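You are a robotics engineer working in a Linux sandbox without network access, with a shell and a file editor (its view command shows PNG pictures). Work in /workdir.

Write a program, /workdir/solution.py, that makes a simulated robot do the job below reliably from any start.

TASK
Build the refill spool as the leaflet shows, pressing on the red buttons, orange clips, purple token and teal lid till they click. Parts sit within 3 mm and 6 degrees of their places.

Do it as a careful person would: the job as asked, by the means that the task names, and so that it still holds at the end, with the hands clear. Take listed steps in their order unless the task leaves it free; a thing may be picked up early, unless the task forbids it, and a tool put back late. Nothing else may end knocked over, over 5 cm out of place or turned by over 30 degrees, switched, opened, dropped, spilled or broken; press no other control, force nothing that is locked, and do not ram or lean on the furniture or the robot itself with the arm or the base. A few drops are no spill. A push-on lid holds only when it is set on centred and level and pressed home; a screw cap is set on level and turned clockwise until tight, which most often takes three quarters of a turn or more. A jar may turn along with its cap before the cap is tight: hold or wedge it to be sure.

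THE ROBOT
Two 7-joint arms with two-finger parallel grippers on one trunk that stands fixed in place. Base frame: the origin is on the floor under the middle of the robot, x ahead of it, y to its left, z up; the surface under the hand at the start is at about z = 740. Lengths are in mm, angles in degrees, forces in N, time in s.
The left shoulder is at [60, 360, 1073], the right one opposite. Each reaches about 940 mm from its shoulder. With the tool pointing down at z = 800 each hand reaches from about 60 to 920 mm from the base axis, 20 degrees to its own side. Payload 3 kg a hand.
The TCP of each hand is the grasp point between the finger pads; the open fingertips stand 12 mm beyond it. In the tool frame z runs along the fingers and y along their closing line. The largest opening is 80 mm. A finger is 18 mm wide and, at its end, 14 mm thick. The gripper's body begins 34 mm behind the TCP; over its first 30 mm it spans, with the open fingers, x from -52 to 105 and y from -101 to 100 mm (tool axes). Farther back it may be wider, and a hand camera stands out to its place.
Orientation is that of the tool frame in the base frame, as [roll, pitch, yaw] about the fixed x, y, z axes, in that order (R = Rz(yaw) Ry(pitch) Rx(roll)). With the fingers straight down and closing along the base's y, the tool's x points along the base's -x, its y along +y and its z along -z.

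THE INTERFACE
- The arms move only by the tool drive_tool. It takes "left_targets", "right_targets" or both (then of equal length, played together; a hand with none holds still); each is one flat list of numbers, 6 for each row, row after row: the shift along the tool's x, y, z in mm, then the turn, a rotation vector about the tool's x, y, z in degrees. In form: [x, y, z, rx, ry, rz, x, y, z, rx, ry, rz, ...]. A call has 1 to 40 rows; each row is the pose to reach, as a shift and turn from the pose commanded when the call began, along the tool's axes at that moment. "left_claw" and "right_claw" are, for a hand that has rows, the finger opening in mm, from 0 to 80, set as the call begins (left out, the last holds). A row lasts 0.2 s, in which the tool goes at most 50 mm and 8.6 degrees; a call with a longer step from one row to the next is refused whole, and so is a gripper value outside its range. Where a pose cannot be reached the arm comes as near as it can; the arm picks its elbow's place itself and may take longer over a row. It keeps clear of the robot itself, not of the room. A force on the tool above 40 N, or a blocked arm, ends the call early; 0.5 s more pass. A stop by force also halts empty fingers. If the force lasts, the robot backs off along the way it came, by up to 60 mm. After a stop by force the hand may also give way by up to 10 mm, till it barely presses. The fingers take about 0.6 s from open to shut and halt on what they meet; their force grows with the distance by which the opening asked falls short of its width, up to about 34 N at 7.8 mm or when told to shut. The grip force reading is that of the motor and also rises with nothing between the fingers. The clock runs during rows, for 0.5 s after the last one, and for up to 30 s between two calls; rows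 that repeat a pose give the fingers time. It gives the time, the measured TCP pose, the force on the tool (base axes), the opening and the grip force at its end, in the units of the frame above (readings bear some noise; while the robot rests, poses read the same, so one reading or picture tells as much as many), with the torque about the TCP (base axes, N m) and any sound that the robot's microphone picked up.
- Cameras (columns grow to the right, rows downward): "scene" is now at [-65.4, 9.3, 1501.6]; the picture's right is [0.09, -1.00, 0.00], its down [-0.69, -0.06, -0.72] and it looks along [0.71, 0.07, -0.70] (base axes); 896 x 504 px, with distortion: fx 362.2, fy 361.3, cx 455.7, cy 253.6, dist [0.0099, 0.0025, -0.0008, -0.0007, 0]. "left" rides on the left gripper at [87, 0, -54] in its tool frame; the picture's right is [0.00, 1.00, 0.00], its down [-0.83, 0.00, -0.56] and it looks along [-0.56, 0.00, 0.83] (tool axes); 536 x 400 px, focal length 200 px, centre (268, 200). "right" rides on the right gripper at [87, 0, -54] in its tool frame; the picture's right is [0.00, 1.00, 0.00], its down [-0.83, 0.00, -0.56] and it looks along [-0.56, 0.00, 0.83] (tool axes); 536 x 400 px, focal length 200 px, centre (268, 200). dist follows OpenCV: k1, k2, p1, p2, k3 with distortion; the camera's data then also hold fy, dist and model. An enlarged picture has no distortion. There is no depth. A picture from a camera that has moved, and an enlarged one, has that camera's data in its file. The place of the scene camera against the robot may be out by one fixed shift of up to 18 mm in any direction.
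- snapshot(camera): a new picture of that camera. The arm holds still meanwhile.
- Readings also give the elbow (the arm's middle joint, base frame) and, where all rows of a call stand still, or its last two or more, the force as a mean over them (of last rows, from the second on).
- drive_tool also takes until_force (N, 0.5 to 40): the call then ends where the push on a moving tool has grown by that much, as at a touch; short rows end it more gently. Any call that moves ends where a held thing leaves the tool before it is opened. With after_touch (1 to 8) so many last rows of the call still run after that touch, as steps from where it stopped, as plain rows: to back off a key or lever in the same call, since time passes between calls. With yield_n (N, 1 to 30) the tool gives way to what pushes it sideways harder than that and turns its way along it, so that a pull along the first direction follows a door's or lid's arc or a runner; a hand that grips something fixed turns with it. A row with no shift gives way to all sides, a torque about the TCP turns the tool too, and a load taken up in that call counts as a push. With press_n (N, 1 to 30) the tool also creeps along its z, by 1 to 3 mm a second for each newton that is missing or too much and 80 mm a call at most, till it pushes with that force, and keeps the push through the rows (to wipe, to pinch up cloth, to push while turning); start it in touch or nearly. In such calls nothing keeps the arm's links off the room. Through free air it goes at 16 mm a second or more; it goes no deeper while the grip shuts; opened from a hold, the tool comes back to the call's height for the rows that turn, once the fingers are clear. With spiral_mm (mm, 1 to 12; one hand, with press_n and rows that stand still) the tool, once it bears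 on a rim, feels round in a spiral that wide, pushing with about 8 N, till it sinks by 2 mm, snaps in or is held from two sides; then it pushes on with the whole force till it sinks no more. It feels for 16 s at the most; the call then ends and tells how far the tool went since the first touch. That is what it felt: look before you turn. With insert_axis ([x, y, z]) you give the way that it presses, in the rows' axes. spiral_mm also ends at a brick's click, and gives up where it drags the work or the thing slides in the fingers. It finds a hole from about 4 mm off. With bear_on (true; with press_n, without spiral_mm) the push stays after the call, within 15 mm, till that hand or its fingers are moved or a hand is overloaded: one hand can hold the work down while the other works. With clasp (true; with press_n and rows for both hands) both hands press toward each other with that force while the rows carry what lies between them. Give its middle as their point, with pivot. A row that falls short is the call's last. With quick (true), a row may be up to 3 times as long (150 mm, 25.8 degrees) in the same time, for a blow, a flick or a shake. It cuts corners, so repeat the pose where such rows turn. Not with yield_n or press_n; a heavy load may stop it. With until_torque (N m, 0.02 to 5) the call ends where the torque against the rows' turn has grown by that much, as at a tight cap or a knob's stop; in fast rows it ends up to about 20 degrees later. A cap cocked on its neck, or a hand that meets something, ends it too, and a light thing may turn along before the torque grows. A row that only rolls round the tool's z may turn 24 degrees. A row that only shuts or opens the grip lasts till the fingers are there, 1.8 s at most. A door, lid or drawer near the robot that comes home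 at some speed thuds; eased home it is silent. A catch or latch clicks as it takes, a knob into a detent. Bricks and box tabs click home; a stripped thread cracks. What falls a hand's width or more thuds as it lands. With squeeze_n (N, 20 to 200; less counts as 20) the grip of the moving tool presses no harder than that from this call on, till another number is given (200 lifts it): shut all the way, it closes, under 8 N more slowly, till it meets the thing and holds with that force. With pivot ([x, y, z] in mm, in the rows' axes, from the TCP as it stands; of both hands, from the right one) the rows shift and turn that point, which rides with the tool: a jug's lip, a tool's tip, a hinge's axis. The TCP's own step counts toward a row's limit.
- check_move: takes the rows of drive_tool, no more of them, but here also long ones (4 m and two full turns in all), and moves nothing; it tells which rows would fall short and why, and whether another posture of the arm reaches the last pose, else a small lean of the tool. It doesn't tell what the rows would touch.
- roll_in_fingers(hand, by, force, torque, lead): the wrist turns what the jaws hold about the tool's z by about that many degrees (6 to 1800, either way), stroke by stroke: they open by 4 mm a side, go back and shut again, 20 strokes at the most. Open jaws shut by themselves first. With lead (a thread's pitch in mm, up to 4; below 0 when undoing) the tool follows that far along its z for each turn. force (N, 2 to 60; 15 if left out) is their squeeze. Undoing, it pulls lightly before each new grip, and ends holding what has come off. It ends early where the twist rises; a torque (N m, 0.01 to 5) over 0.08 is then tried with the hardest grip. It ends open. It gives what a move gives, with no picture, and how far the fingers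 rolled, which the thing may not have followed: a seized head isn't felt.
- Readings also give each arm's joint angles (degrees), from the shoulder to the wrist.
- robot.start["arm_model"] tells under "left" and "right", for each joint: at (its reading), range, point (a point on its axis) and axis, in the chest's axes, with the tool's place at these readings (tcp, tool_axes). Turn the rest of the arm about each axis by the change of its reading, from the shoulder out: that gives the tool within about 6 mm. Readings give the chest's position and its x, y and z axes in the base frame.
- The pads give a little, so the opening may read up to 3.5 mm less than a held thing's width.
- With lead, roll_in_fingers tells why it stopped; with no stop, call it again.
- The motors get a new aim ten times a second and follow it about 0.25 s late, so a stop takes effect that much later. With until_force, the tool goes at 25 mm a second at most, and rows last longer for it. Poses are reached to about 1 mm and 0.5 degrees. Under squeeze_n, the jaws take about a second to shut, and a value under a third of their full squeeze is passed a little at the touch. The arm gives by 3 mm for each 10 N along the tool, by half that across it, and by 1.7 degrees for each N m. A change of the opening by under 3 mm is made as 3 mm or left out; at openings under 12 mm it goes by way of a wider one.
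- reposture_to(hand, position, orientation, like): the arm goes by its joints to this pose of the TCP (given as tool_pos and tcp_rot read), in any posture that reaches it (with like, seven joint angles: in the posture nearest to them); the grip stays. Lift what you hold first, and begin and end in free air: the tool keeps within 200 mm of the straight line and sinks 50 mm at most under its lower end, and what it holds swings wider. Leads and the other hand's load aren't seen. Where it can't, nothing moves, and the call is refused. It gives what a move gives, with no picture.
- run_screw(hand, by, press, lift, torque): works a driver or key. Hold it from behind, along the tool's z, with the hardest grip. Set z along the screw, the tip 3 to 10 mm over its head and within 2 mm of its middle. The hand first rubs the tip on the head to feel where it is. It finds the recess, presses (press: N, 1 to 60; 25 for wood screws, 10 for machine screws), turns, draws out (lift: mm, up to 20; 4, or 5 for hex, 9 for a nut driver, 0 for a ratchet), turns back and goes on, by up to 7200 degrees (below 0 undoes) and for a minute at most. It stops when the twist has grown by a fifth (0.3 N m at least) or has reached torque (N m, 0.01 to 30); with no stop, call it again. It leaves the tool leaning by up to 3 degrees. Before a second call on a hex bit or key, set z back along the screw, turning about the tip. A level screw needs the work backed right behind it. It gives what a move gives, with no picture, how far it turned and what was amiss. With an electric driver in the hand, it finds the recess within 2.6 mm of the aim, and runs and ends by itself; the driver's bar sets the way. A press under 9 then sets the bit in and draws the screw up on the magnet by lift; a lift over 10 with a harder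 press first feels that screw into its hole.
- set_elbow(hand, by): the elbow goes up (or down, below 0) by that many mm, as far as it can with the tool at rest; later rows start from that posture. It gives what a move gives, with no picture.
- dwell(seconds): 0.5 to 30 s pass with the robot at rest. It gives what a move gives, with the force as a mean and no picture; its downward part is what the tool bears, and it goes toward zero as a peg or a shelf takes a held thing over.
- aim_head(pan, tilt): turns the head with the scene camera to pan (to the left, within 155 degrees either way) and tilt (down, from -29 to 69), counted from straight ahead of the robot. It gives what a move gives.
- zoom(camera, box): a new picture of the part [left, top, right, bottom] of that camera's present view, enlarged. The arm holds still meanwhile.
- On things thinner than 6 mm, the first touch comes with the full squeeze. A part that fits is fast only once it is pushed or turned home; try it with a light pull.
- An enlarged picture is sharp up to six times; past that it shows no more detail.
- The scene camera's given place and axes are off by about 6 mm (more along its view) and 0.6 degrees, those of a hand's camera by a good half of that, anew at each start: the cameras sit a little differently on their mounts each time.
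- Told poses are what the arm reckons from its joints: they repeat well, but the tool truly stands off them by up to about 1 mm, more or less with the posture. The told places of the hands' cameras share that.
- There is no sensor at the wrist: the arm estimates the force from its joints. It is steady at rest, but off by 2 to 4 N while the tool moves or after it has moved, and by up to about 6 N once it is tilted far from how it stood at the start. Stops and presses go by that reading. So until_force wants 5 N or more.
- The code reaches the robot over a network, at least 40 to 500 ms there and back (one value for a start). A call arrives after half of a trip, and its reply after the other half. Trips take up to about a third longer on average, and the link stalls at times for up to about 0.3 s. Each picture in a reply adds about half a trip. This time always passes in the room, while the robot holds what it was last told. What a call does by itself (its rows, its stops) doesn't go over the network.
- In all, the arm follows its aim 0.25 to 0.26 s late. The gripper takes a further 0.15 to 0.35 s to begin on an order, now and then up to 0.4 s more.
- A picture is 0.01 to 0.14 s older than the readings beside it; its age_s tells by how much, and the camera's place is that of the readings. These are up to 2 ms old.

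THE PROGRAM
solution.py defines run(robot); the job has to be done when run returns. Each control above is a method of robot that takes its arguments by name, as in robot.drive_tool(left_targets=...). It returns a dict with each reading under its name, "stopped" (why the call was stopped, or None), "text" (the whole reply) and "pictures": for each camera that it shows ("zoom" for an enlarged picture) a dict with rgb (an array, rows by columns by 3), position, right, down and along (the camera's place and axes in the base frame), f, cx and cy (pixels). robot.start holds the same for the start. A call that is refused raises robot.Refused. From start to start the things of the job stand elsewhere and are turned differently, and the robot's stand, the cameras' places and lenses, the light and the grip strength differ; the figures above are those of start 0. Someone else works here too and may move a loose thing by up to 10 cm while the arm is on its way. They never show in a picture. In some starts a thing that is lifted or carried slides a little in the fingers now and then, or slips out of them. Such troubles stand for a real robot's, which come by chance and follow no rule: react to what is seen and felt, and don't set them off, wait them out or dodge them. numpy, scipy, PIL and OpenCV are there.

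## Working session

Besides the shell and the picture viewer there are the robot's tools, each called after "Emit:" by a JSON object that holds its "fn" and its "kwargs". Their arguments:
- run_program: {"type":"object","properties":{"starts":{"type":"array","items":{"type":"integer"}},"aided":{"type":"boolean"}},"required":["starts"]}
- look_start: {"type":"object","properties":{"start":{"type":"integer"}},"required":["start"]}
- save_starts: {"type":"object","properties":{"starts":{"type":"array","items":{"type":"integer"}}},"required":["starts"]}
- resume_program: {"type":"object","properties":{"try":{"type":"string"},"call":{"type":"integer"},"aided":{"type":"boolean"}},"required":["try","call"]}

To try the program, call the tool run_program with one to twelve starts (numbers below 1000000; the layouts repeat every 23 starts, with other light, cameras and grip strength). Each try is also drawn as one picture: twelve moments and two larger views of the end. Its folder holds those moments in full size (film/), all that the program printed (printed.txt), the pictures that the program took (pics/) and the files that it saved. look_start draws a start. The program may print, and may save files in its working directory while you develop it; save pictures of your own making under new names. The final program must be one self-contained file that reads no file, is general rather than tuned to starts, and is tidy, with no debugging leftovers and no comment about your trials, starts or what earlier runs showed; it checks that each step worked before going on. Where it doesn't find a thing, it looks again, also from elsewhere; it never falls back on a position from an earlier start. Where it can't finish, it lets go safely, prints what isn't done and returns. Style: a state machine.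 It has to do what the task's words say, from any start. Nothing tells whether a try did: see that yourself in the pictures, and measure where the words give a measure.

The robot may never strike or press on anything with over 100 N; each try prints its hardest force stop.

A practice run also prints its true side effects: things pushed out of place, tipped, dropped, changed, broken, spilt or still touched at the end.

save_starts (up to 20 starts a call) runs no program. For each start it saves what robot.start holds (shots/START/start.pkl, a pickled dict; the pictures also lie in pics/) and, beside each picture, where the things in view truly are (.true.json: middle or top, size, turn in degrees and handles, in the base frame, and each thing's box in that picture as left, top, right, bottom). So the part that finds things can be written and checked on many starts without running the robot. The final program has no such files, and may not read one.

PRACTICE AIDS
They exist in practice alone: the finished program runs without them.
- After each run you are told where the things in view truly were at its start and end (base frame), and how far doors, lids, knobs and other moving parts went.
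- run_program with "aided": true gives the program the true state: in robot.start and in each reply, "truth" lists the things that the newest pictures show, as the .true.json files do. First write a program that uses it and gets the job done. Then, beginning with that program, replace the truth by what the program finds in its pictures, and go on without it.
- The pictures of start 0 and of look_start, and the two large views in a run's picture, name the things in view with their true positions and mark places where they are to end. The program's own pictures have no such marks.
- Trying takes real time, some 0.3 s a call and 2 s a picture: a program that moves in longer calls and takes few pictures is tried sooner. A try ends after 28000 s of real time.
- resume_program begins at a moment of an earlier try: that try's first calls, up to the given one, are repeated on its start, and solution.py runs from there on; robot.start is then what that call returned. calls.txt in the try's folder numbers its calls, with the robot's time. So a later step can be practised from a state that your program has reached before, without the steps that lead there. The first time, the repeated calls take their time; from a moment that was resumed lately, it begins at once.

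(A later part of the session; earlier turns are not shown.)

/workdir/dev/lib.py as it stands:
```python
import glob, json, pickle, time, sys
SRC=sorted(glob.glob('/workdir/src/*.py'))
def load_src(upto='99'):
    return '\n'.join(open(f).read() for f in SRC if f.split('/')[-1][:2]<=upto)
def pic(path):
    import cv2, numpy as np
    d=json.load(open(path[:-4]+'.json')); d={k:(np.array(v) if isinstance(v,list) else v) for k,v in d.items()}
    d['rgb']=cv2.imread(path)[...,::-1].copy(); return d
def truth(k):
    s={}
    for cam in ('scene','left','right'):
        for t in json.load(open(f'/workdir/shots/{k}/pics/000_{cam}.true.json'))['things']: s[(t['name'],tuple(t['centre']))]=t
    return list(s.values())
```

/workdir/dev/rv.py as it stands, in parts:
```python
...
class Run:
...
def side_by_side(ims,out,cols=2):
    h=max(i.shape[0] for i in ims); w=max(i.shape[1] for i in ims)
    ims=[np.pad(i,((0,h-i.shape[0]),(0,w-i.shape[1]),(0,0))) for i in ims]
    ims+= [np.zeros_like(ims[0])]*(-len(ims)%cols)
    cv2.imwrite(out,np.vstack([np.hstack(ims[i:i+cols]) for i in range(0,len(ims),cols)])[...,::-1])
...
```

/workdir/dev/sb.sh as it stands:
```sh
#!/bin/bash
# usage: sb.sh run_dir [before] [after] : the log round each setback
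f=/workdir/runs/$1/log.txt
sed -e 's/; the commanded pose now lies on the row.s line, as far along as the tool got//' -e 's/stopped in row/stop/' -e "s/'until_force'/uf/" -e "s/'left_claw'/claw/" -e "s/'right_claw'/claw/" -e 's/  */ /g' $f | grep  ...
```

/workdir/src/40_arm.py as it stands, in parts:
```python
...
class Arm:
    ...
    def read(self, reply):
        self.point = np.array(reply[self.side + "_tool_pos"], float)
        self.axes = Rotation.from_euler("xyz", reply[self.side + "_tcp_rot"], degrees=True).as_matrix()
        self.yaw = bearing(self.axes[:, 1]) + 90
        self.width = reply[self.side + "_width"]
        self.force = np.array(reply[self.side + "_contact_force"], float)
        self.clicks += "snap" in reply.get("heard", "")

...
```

View /workdir/runs/018_start1/film.png

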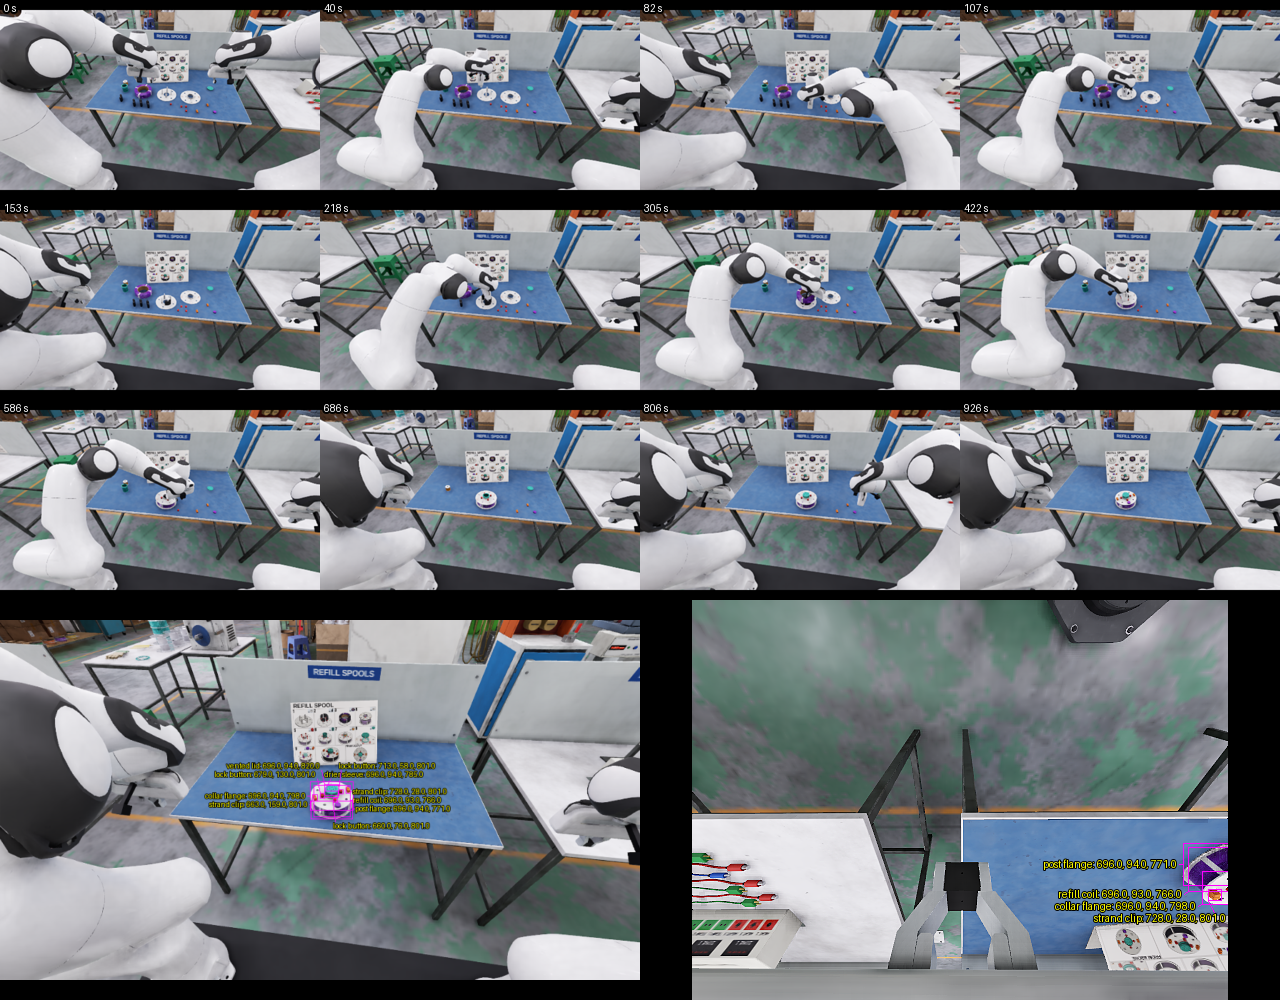

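```bash
cd /workdir && grep -h take_stock runs/018_start0/log.txt | sed -n 2,3p | cut -c1-420; grep -n "take_stock\|SETBACK" runs/018_start1/log.txt | sed -n 8,10p | cut -c1-200; W=330 dev/sb.sh 018_start5 6 0; echo; W=330 dev/sb.sh 018_start6 5 0
python3 - <<'E'
exec(open('/workdir/dev/rv.py').read())
ims=[]
for r,ns in (('018_start0',(351,354)),('018_start1',(323,327))):
    R=Run(r)
    for n in ns: ims.append(pic(R.files[n])['rgb'])
side_by_side([cv2.resize(i,(450,336),interpolation=cv2.INTER_AREA) for i in ims],'/workdir/pics/a.png',4)
E
```

```text
  take_stock: flan(768,-143,281) coil(877,329,-2) slee(699,507,0) lid(909,-300,-14) cart(759,350,0) butt(639,3,0) butt(630,82,0) butt(583,109,0) butt(622,-55,0) toke(748,-323,0) clip(608,-255,81) clip(603,-214,98) stav(659,312,270) stav(727,248,289) stav(691,403,286) stav(637,254,262) (6.6s)
  take_stock: flan(768,-143,281) coil(877,329,-2) slee(699,507,0) lid(909,-300,-15) cart(759,350,0) butt(630,82,0) butt(583,109,0) butt(622,-55,0) toke(748,-324,0) clip(607,-255,81) clip(603,-214,98) stav(659,312,270) stav(727,248,289) stav(691,403,286) stav(637,254,262) butt(680,-63,0) 
296:  take_stock: flan(783,-116,273) coil(792,310,31) slee(805,485,0) lid(920,-306,-31) cart(898,515,0) butt(654,-39,0) butt(610,-78,0) butt(656,-77,0) butt(607,-14,0) toke(624,-298,0) clip(614,-161,1
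311:  SETBACK the fingers met something over the refill coil
322:  take_stock: flan(783,-116,273) slee(805,485,0) lid(920,-306,-35) cart(898,515,0) butt(654,-39,0) butt(610,-77,0) butt(656,-77,0) butt(607,-14,0) toke(624,-298,0) clip(614,-161,103) clip(694,-252
 #431 t644 r n6 {uf: 8} [ 815.6 -254.8 757.4] yaw-102.6 F [0.4 1.2 0.2] w 72.3 el1133 
 #432 t646 r n1 {claw: 0.0} [ 815.5 -255. 757.1] yaw-102.7 F [0.4 1.4 0.1] w 54.3 el1133 
 refine: vented lid q0.94 [ -1.03 -0.1 -17.01 -224.85 0. -0.42] d [-0.85 -0.1 -0.31 0.13 0. -0.42] 
== fit #433 t646 vented lid
 #434 t648 r n6 [ 815.5 -254.9 878.1] yaw-102.7 F [ 0.3 0.4 -0.2] w 54.3 el1201 
 #435 t649 r n14 [ 786.4 -159. 877.8] yaw-105.7 F [-0.2 0.7 0.4] w 0.0 el1212 heard: thud stop 5 (right hand): the held thing left the tool; the commanded pose is now the measured one
 SETBACK the right hand was stopped on its way

 #358 t578 l n1 {claw: 0.0} [943.5 397.9 776.7] yaw-0.3 F [ 0.7 1.3 -2.6] w 41.6 el1018 
 refine: silica gel cartridge q0.87 [ 4.23 0.1 -36.74 0.17 0. 0.25] d [-0.14 0.1 -0.24 0. 0. 0.25] 
== set_down #359 t578 silica gel cartridge
 #360 t579 l n2 [943.7 398.1 792. ] yaw-0.3 F [ 0.8 0.6 -3.9] w 41.6 el1036 
 #361 t581 l n6 [812.8 404.9 791.9] yaw0.0 F [ 0.8 1.2 -2.2] w 0.0 el1183 stop 6 (left hand): the held thing left the tool; the commanded pose is now the measured one
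 SETBACK the left hand was stopped on its way
--
 refine: silica gel cartridge q0.85 [ -0.56 0.35 -57.09 -150.09 0. 0.25] d [-0.22 0.35 -0.39 0. 0. 0.25] 
== fit #375 t602 silica gel cartridge
 #376 t604 l n6 [867.5 402.4 917.8] yaw150.1 F [-0.2 1.6 -2.2] w 13.0 el1164 
 #377 t607 l n14 [723.5 46.7 918.4] yaw149.6 F [ 1.5 1.9 -2.1] w 13.0 el1264 
 refine: silica gel cartridge q0.68 [ -1.61 0.35 -57.95 -150.09 0. 2.11] d [-1.05 0.01 -0.86 0. 0. 1.86] 
 SETBACK the silica gel cartridge has slid in the fingers
--
 #396 t638 l n1 {claw: 0.0} [865.4 402. 796. ] yaw149.8 F [ 1.6 1.3 -0.9] w 13.0 el1106 
 refine: silica gel cartridge q0.86 [ -1.74 0.04 -56.4 -149.81 0. 0.45] d [-0.69 0.04 -0.6 0. 0. 0.45] 
== fit #397 t638 silica gel cartridge
 #398 t640 l n6 [865.7 402. 917.5] yaw149.8 F [ 0.5 0.7 -1.8] w 13.0 el1168 
 #399 t642 l n14 [779.9 187.4 917.4] yaw149.8 F [ 0.4 1.3 -0.8] w 0.0 el1257 heard: thud stop 9 (left hand): the held thing left the tool; the commanded pose is now the measured one
 SETBACK the left hand was stopped on its way
--
 refine: silica gel cartridge q0.84 [ -1.41 0.26 -55.61 -120.2 0. 0.48] d [-0.91 0.26 -0.51 0. 0. 0.48] 
== fit #411 t660 silica gel cartridge
 #412 t662 l n6 [795.1 225.5 916.1] yaw120.2 F [ 0.5 -0.2 -3. ] w 12.7 el1232 
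 #413 t664 l n8 [723.3 47.3 916.7] yaw119.7 F [ 0.9 0.9 -1.4] w 12.7 el1247 
 refine: silica gel cartridge q0.62 [ -3.2 0.13 -54.92 -120.2 0. 3.9 ] d [-1.78 -0.13 0.69 0. 0. 3.42] 
 SETBACK the silica gel cartridge has slid in the fingers
--
 #501 t795 r n6 {uf: 8} [ 748.9 -286.2 755.1] yaw-120.0 F [-0.2 1. -0.2] w 40.0 el1206 
 #502 t796 r n1 {claw: 0.0} [ 749. -286.2 755. ] yaw-120.0 F [-0.2 0.9 -0.2] w 23.1 el1206 
 refine: purple token q0.86 [ 0.53 -0.19 -13.83 -240. 0. 1.35] d [ 0.3 -0.19 0.97 0. 0. 1.35] 
== fit #503 t796 purple token
 #504 t798 r n5 [ 748.5 -286.3 855.2] yaw-120.0 F [ 0.6 -0.4 -0.4] w 0.0 el1261 stop 5 (right hand): the held thing left the tool; the commanded pose is now the measured one
 SETBACK the right hand was stopped on its way
```

View /workdir/pics/a.png

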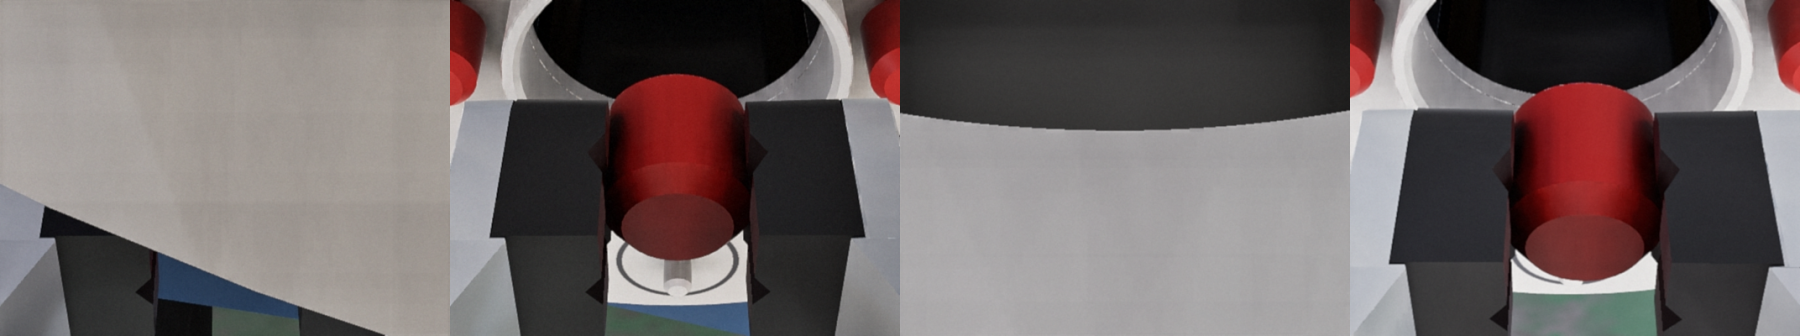

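```bash
cd /workdir && cat > dev/hold.py <<'E'
import sys,re,glob,numpy as np
np.set_printoptions(precision=1,suppress=True,linewidth=200)
for d in sys.argv[1:]:
  for f in sorted(glob.glob(f'/workdir/runs/{d}*/log.txt')):
    st=''; out=[]
    for l in open(f):
        if l.startswith('=='): st=l.split()[1]
        m=re.match(r'\s+refine: (.*) q([\d.]+) \[(.*)\] d \[(.*)\]',l)
        if m and st in('pick','fit','set_down'):
            dd=np.array(m.group(4).split(),float); n=m.group(1).split()[-1][:4]
            out.append((' | '+n if st=='pick' else ' >')+f" q{m.group(2)[1:]} {dd[0]:.1f},{dd[2]:.1f},{dd[5]:.1f}")
    print(f.split('/')[-2],''.join(out))
E
python3 dev/hold.py 018
```

```text
018_start0  | butt q.78 -0.1,-0.3,-0.6 | butt q.77 -0.5,-0.4,-0.5 | flan q.95 -0.6,0.0,-0.1 | stav q.72 0.5,0.9,0.4 > q.72 -0.1,-0.4,-0.7 | stav q.74 0.9,0.4,-0.6 > q.60 0.2,-0.4,-0.4 | stav q.71 0.6,0.9,-0.1 > q.65 -0.2,-0.4,-0.4 | stav q.87 0.9,0.2,-0.5 > q.60 -0.1,-0.3,-0.1 | coil q.66 0.2,-0.3,-0.1 > q.59 -0.2,-0.0,0.1 | flan q.88 1.1,0.0,-0.3 > q.85 -0.1,0.1,0.0 | butt q.79 -0.7,-0.2,-0.5 > q.73 -0.0,-0.3,-0.2 | butt q.77 0.2,0.1,-0.4 > q.78 -0.8,-0.4,1.9 | butt q.77 -0.5,-0.1,-0.2 > q.77 -0.2,-0.4,-0.1 | butt q.15 -1.5,0.7,0.4 > q.79 0.8,-1.2,-0.6 | butt q.00 0.0,0.0,0.0 > q.79 -0.6,-0.7,-0.4 | slee q.91 -0.2,-0.1,0.2 > q.81 -0.5,-0.0,0.3 | cart q.76 -0.7,-1.1,-0.8 > q.73 -0.0,-0.0,-0.2 | lid q.90 -0.1,-0.4,-0.3 | lid q.91 -0.4,-0.4,-0.4 > q.81 -0.5,-0.0,0.2 | toke q.86 0.8,1.0,1.6 > q.86 -0.6,-0.2,-0.1 | clip q.76 0.3,0.2,0.3 > q.77 -0.1,-0.2,-0.1 | clip q.77 0.5,0.4,0.4 | clip q.79 0.0,-0.1,-0.0 > q.77 -0.1,-0.1,-0.1
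018_start1  | butt q.77 -0.4,-0.2,-0.4 | flan q.94 -1.2,0.1,0.0 | stav q.87 0.1,0.5,-0.7 > q.78 -0.3,-0.1,-0.0 | stav q.88 0.8,0.6,-1.0 > q.78 -0.2,-0.0,-0.0 | stav q.76 0.4,0.5,-0.6 > q.62 -0.7,0.2,0.1 | stav q.82 0.6,0.5,-0.8 > q.68 0.3,-0.6,-0.5 | coil q.58 -0.1,0.3,0.1 > q.52 -0.3,-1.0,-0.1 | flan q.84 0.1,0.2,-0.0 > q.86 0.1,-0.2,-0.1 | butt q.77 -0.4,-0.1,-0.1 > q.78 -0.6,-0.3,0.6 | butt q.78 -0.5,-0.1,-0.3 > q.73 -0.2,-0.3,0.3 | butt q.76 -0.6,-0.3,-0.4 > q.78 -0.2,-0.3,0.2 | butt q.00 0.0,0.0,0.0 > q.76 -1.4,-0.5,0.5 | butt q.00 0.0,0.0,0.0 > q.78 -1.2,-0.9,-0.2 | butt q.00 0.0,0.0,0.0 > q.75 -1.0,-0.5,0.0 | butt q.00 0.0,0.0,0.0 > q.77 -0.8,-0.4,0.1 | slee q.89 0.2,0.2,0.1 > q.80 -0.3,0.1,0.2 | cart q.84 -2.2,-0.8,2.4 | cart q.84 -0.9,-0.7,-0.2 > q.70 -0.0,0.1,-0.3 | lid q.89 -0.4,-0.7,-0.6 | lid q.95 -0.6,-0.6,-0.4 > q.83 -0.5,-0.3,0.2 | toke q.86 0.5,0.6,1.3 > q.84 -0.2,-0.1,-0.5 | clip q.79 -0.6,0.2,-0.1 > q.79 0.1,-0.1,-0.1 | clip q.77 -0.1,-0.0,-0.0 > q.77 0.0,-0.2,-0.1
018_start5  | butt q.76 -0.8,-0.3,-0.8 | flan q.90 -0.1,-0.4,0.3 | stav q.80 0.4,0.1,-0.6 > q.73 -0.3,-0.1,0.1 | stav q.84 0.3,0.3,-0.6 > q.62 -0.3,-0.1,0.1 | stav q.81 0.6,0.3,-0.7 > q.66 -0.5,0.0,0.2 | stav q.80 -0.0,0.1,-0.4 > q.56 0.2,-0.2,-0.4 | coil q.66 0.4,0.1,0.1 > q.67 -0.2,-0.2,0.1 | flan q.85 -0.5,-0.1,0.2 > q.87 0.1,-0.1,-0.1 | butt q.77 -0.1,-0.4,-0.4 > q.71 -0.1,-0.3,0.1 | butt q.00 0.0,0.0,0.0 > q.73 -0.9,-0.2,-0.3 | butt q.76 -0.5,-0.3,-0.1 > q.76 -0.4,-0.4,0.1 | butt q.02 -1.0,0.3,-0.2 > q.76 0.2,-0.8,-0.5 | slee q.88 -0.5,-0.1,0.3 > q.74 0.2,-0.0,0.1 | cart q.81 -0.6,-0.5,0.5 | cart q.81 -1.1,-0.7,-0.0 > q.62 0.1,0.1,-0.3 | lid q.94 0.4,-0.2,-0.9 | lid q.94 -0.8,-0.3,-0.4 | lid q.95 -0.0,-0.3,-0.4 > q.83 -0.4,-0.1,0.2 | toke q.86 0.4,1.0,1.5 > q.86 -0.2,-0.1,-0.3 | clip q.77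 0.3,0.1,0.2 > q.77 -0.2,-0.0,-0.1 | clip q.73 1.9,1.2,-2.5 | clip q.79 -0.6,0.1,-0.1 > q.79 -0.0,-0.1,-0.1
018_start6  | butt q.78 -0.3,-0.1,-0.7 | flan q.96 0.0,0.1,0.1 | stav q.88 0.7,0.6,-0.6 > q.78 -0.1,-0.1,0.1 | stav q.83 1.0,0.8,-0.1 > q.67 -0.5,-0.2,-0.4 | stav q.82 1.1,0.6,-0.5 > q.69 0.1,-0.3,-0.1 | stav q.64 0.8,0.8,-0.8 > q.55 -0.1,-0.1,0.0 | coil q.62 -0.1,0.3,0.0 > q.60 0.2,-0.1,-0.0 | flan q.87 -0.7,-0.1,-0.2 > q.88 -0.1,0.0,-0.0 | butt q.78 -0.6,-0.0,-0.3 > q.74 0.1,-0.3,-0.1 | butt q.78 -0.8,-0.3,-0.5 > q.78 -0.1,-0.0,-0.1 | butt q.78 -0.7,-0.2,-0.6 > q.78 0.0,-0.0,0.1 | butt q.77 -0.3,0.0,-0.4 > q.78 -0.3,0.2,-0.2 | slee q.80 -0.2,-0.0,-0.1 > q.72 -0.1,-0.1,0.5 | cart q.87 -0.1,-0.2,0.2 | cart q.85 -0.2,-0.4,0.2 > q.68 -1.1,-0.9,1.9 | cart q.86 -0.7,-0.6,0.5 | cart q.84 -0.9,-0.5,0.5 > q.62 -1.8,0.7,3.4 | cart q.82 -1.1,-0.6,-0.1 > q.74 0.1,-0.1,-0.2 | lid q.95 -0.5,-0.3,-0.3 | lid q.93 -1.1,-0.3,-0.4 > q.89 -0.4,-0.3,0.2 | toke q.86 0.3,1.0,1.4 | toke q.86 0.5,1.0,1.4 > q.86 -0.3,-0.2,-0.5 | clip q.77 0.1,0.1,0.2 > q.75 -0.1,-0.2,-0.1 | clip q.77 -0.2,0.2,0.1 > q.77 -0.3,-0.0,-0.1
```

```bash
cd /workdir && sed -n '296p;322p' runs/018_start1/log.txt | grep -o "coil([^)]*)"; sed -n 305,312p runs/018_start1/log.txt | cut -c1-600; grep -h "heard" runs/018_start*/log.txt | grep -o "heard: [a-z, ]*" | sort | uniq -c; for k in 0 1 5 6; do echo -n "$k: "; awk '/^== /{s=$2; n=$NF} /heard: snap/{printf "%s/%s ", n, s}' runs/018_start$k/log.txt; echo; done; grep -h "^== check" -A8 runs/018_start5/log.txt | grep "refine\|locate" | cut -c1-130
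```

```text
coil(792,310,31)
coil(750,372,31)
    #164 zoom left [218, 58, 447, 229]
  locate: refill coil q0.60 [790.8  309.71 740.4   30.53] d [-1.    0.05  0.   -0.19] 
    #165 t273 l n4  [727.8 309.1 811. ] yaw90.4 F [-0.5  1.3  2.3] w 46.7 el1249 
    #166 t276 l n9 {'until_force': 8} [727.7 308.8 797.9] yaw90.4 F [-0.4 -0.9  0.4] w 46.7 el1241 stopped in row 7 (left hand): FORCE; the commanded pose now lies on the row's line, as far along as the tool got
    #167 t276 l n5 {'until_force': 8} [727.9 308.7 796.3] yaw90.4 F [-0.3  1.4  1.2] w 46.7 el1241 stops so far: 1, the hardest at 40 N stopped in row 1 (left hand): the force on the tool passed its limit at 40 N (the readings are from after the stop); the commanded pose is now the measured one
    #168 t278 l n5 {'until_force': 8} [728.1 308.7 796.1] yaw90.4 F [-1.6  2.3  2.3] w 46.5 el1241 stops so far: 1, the hardest at 40 N stopped in row 3 (left hand): FORCE; the commanded pose now lies on the row's line, as far along as the tool got
  SETBACK the fingers met something over the refill coil
== recover #168 t278 refill coil
      1 heard: snap
     23 heard: snap stopped in row 
      8 heard: snap stops so far
      2 heard: thud stopped in row 
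0: button/press button/press button/press button/press lid/press token/press clip/press clip/press 
1: button/press button/press button/press button/press lid/press token/press clip/press clip/press 
5: button/press button/press button/press button/press lid/press token/press clip/press clip/press 
6: button/press button/press button/press button/press lid/press token/fit clip/press clip/press 
  locate: spool q0.94 [709.88  90.75 740.4  -98.79] d [ 0.22  0.59  0.   -0.05] 
  refine: hub stave q0.89 [703.79  51.15 744.4  -99.83   0.     0.  ] d [ 0.03 -0.08  0.   -1.03  0.    0.  ] 
  locate: spool q0.90 [709.01  91.26 740.4  -98.66] d [-0.32  0.3   0.    0.15] 
  refine: hub stave q0.88 [669.65  97.12 744.4  171.79   0.     0.  ] d [ 0.18 -0.17  0.    0.46  0.    0.  ] 
  locate: spool q0.88 [709.07  91.32 740.4  -98.75] d [-0.02  0.73  0.   -0.02] 
  refine: hub stave q0.85 [748.68  85.35 744.4   -9.02   0.     0.  ] d [ 0.08  0.12  0.   -0.27  0.    0.  ] 
  locate: spool q0.98 [709.25  91.92 740.4  -98.89] d [-0.33  0.67  0.   -0.08] 
  refine: hub stave q0.85 [715.87 131.2  744.4   80.35   0.     0.  ] d [ 0.44 -0.24  0.   -0.76  0.    0.  ] 
  locate: spool q0.57 [709.54  91.3  740.4  -98.84] d [ 0.12 -0.51  0.    0.06] 
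  refine: refill coil q0.64 [709.18  92.56 744.4   -8.86   0.     0.  ] d [-0.36  1.26  0.   -0.02  0.    0.  ] 
  locate: spool q0.88 [710.45  92.38 740.4  -98.94] d [ 0.43  0.31  0.   -0.06] 
  refine: collar flange q0.92 [710.45  92.38 790.4  -98.94   0.     0.  ] d [0. 0. 0. 0. 0. 0.] 
  locate: spool q0.80 [710.2   92.89 740.4  -99.7 ] d [ 0.3   0.81  0.   -0.77] 
  refine: lock button q0.08 [702.83  53.57 794.4   -9.7    0.     0.  ] d [-0.63  0.11  0.    0.    0.    0.  ] 
  locate: spool q0.82 [710.34  92.89 740.4  -99.72] d [ 0.12  0.6   0.   -0.02] 
  refine: lock button q0.99 [716.34 131.46 794.4   -9.72   0.     0.  ] d [-0.75 -0.85  0.    0.    0.    0.  ] 
  locate: spool q0.90 [710.32  92.95 740.4  -99.69] d [-0.54  0.28  0.    0.04] 
  refine: lock button q0.24 [752.33  85.19 794.4   95.31   0.     0.  ] d [ 2.58 -1.03  0.    0.    0.    0.  ] 
  locate: spool q0.89 [710.36  92.29 740.4  -99.1 ] d [-0.46 -0.64  0.    0.6 ] 
  refine: lock button q1.00 [670.85  98.48 794.4   50.9    0.     0.  ] d [-0.01 -0.14  0.    0.    0.    0.  ] 
  locate: spool q0.93 [709.41  92.77 740.4  -99.14] d [-0.66  0.59  0.   -0.02] 
  refine: drier sleeve q0.93 [709.29  92.53 754.4   -9.14   0.     0.  ] d [-0.12 -0.24  0.    0.    0.    0.  ] 
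  locate: spool q0.84 [710.33  92.04 740.4  -99.09] d [ 0.64 -0.45  0.    0.05] 
  refine: silica gel cartridge q0.00 [710.33  92.04 757.9   -9.09   0.     0.  ] d [0. 0. 0. 0. 0. 0.] 
  locate: spool q0.80 [710.75  92.43 740.4  -99.2 ] d [ 0.59  0.53  0.   -0.11] 
  refine: vented lid q0.56 [710.32  92.22 812.4   20.71   0.     0.  ] d [-0.43 -0.21  0.   -0.09  0.    0.  ] 
  locate: spool q0.86 [710.52  92.45 740.4  -99.7 ] d [ 0.19  0.11  0.   -0.6 ] 
  refine: purple token q0.94 [641.65 104.41 794.4   -9.7    0.     0.  ] d [0.13 0.17 0.   0.   0.   0.  ] 
  locate: spool q0.83 [710.18  92.05 740.4  -99.74] d [-0.39 -0.47  0.    0.02] 
  refine: strand clip q0.50 [697.54  19.4  794.4   75.05   0.     0.  ] d [-0.29 -0.7   0.   -5.21  0.    0.  ] 
  locate: spool q0.80 [709.84  91.94 740.4  -99.24] d [-0.38  0.21  0.    0.45] 
  refine: strand clip q0.56 [721.67 163.95 794.4   81.95   0.     0.  ] d [ 0.11 -0.04  0.    1.19  0.    0.  ] 
```

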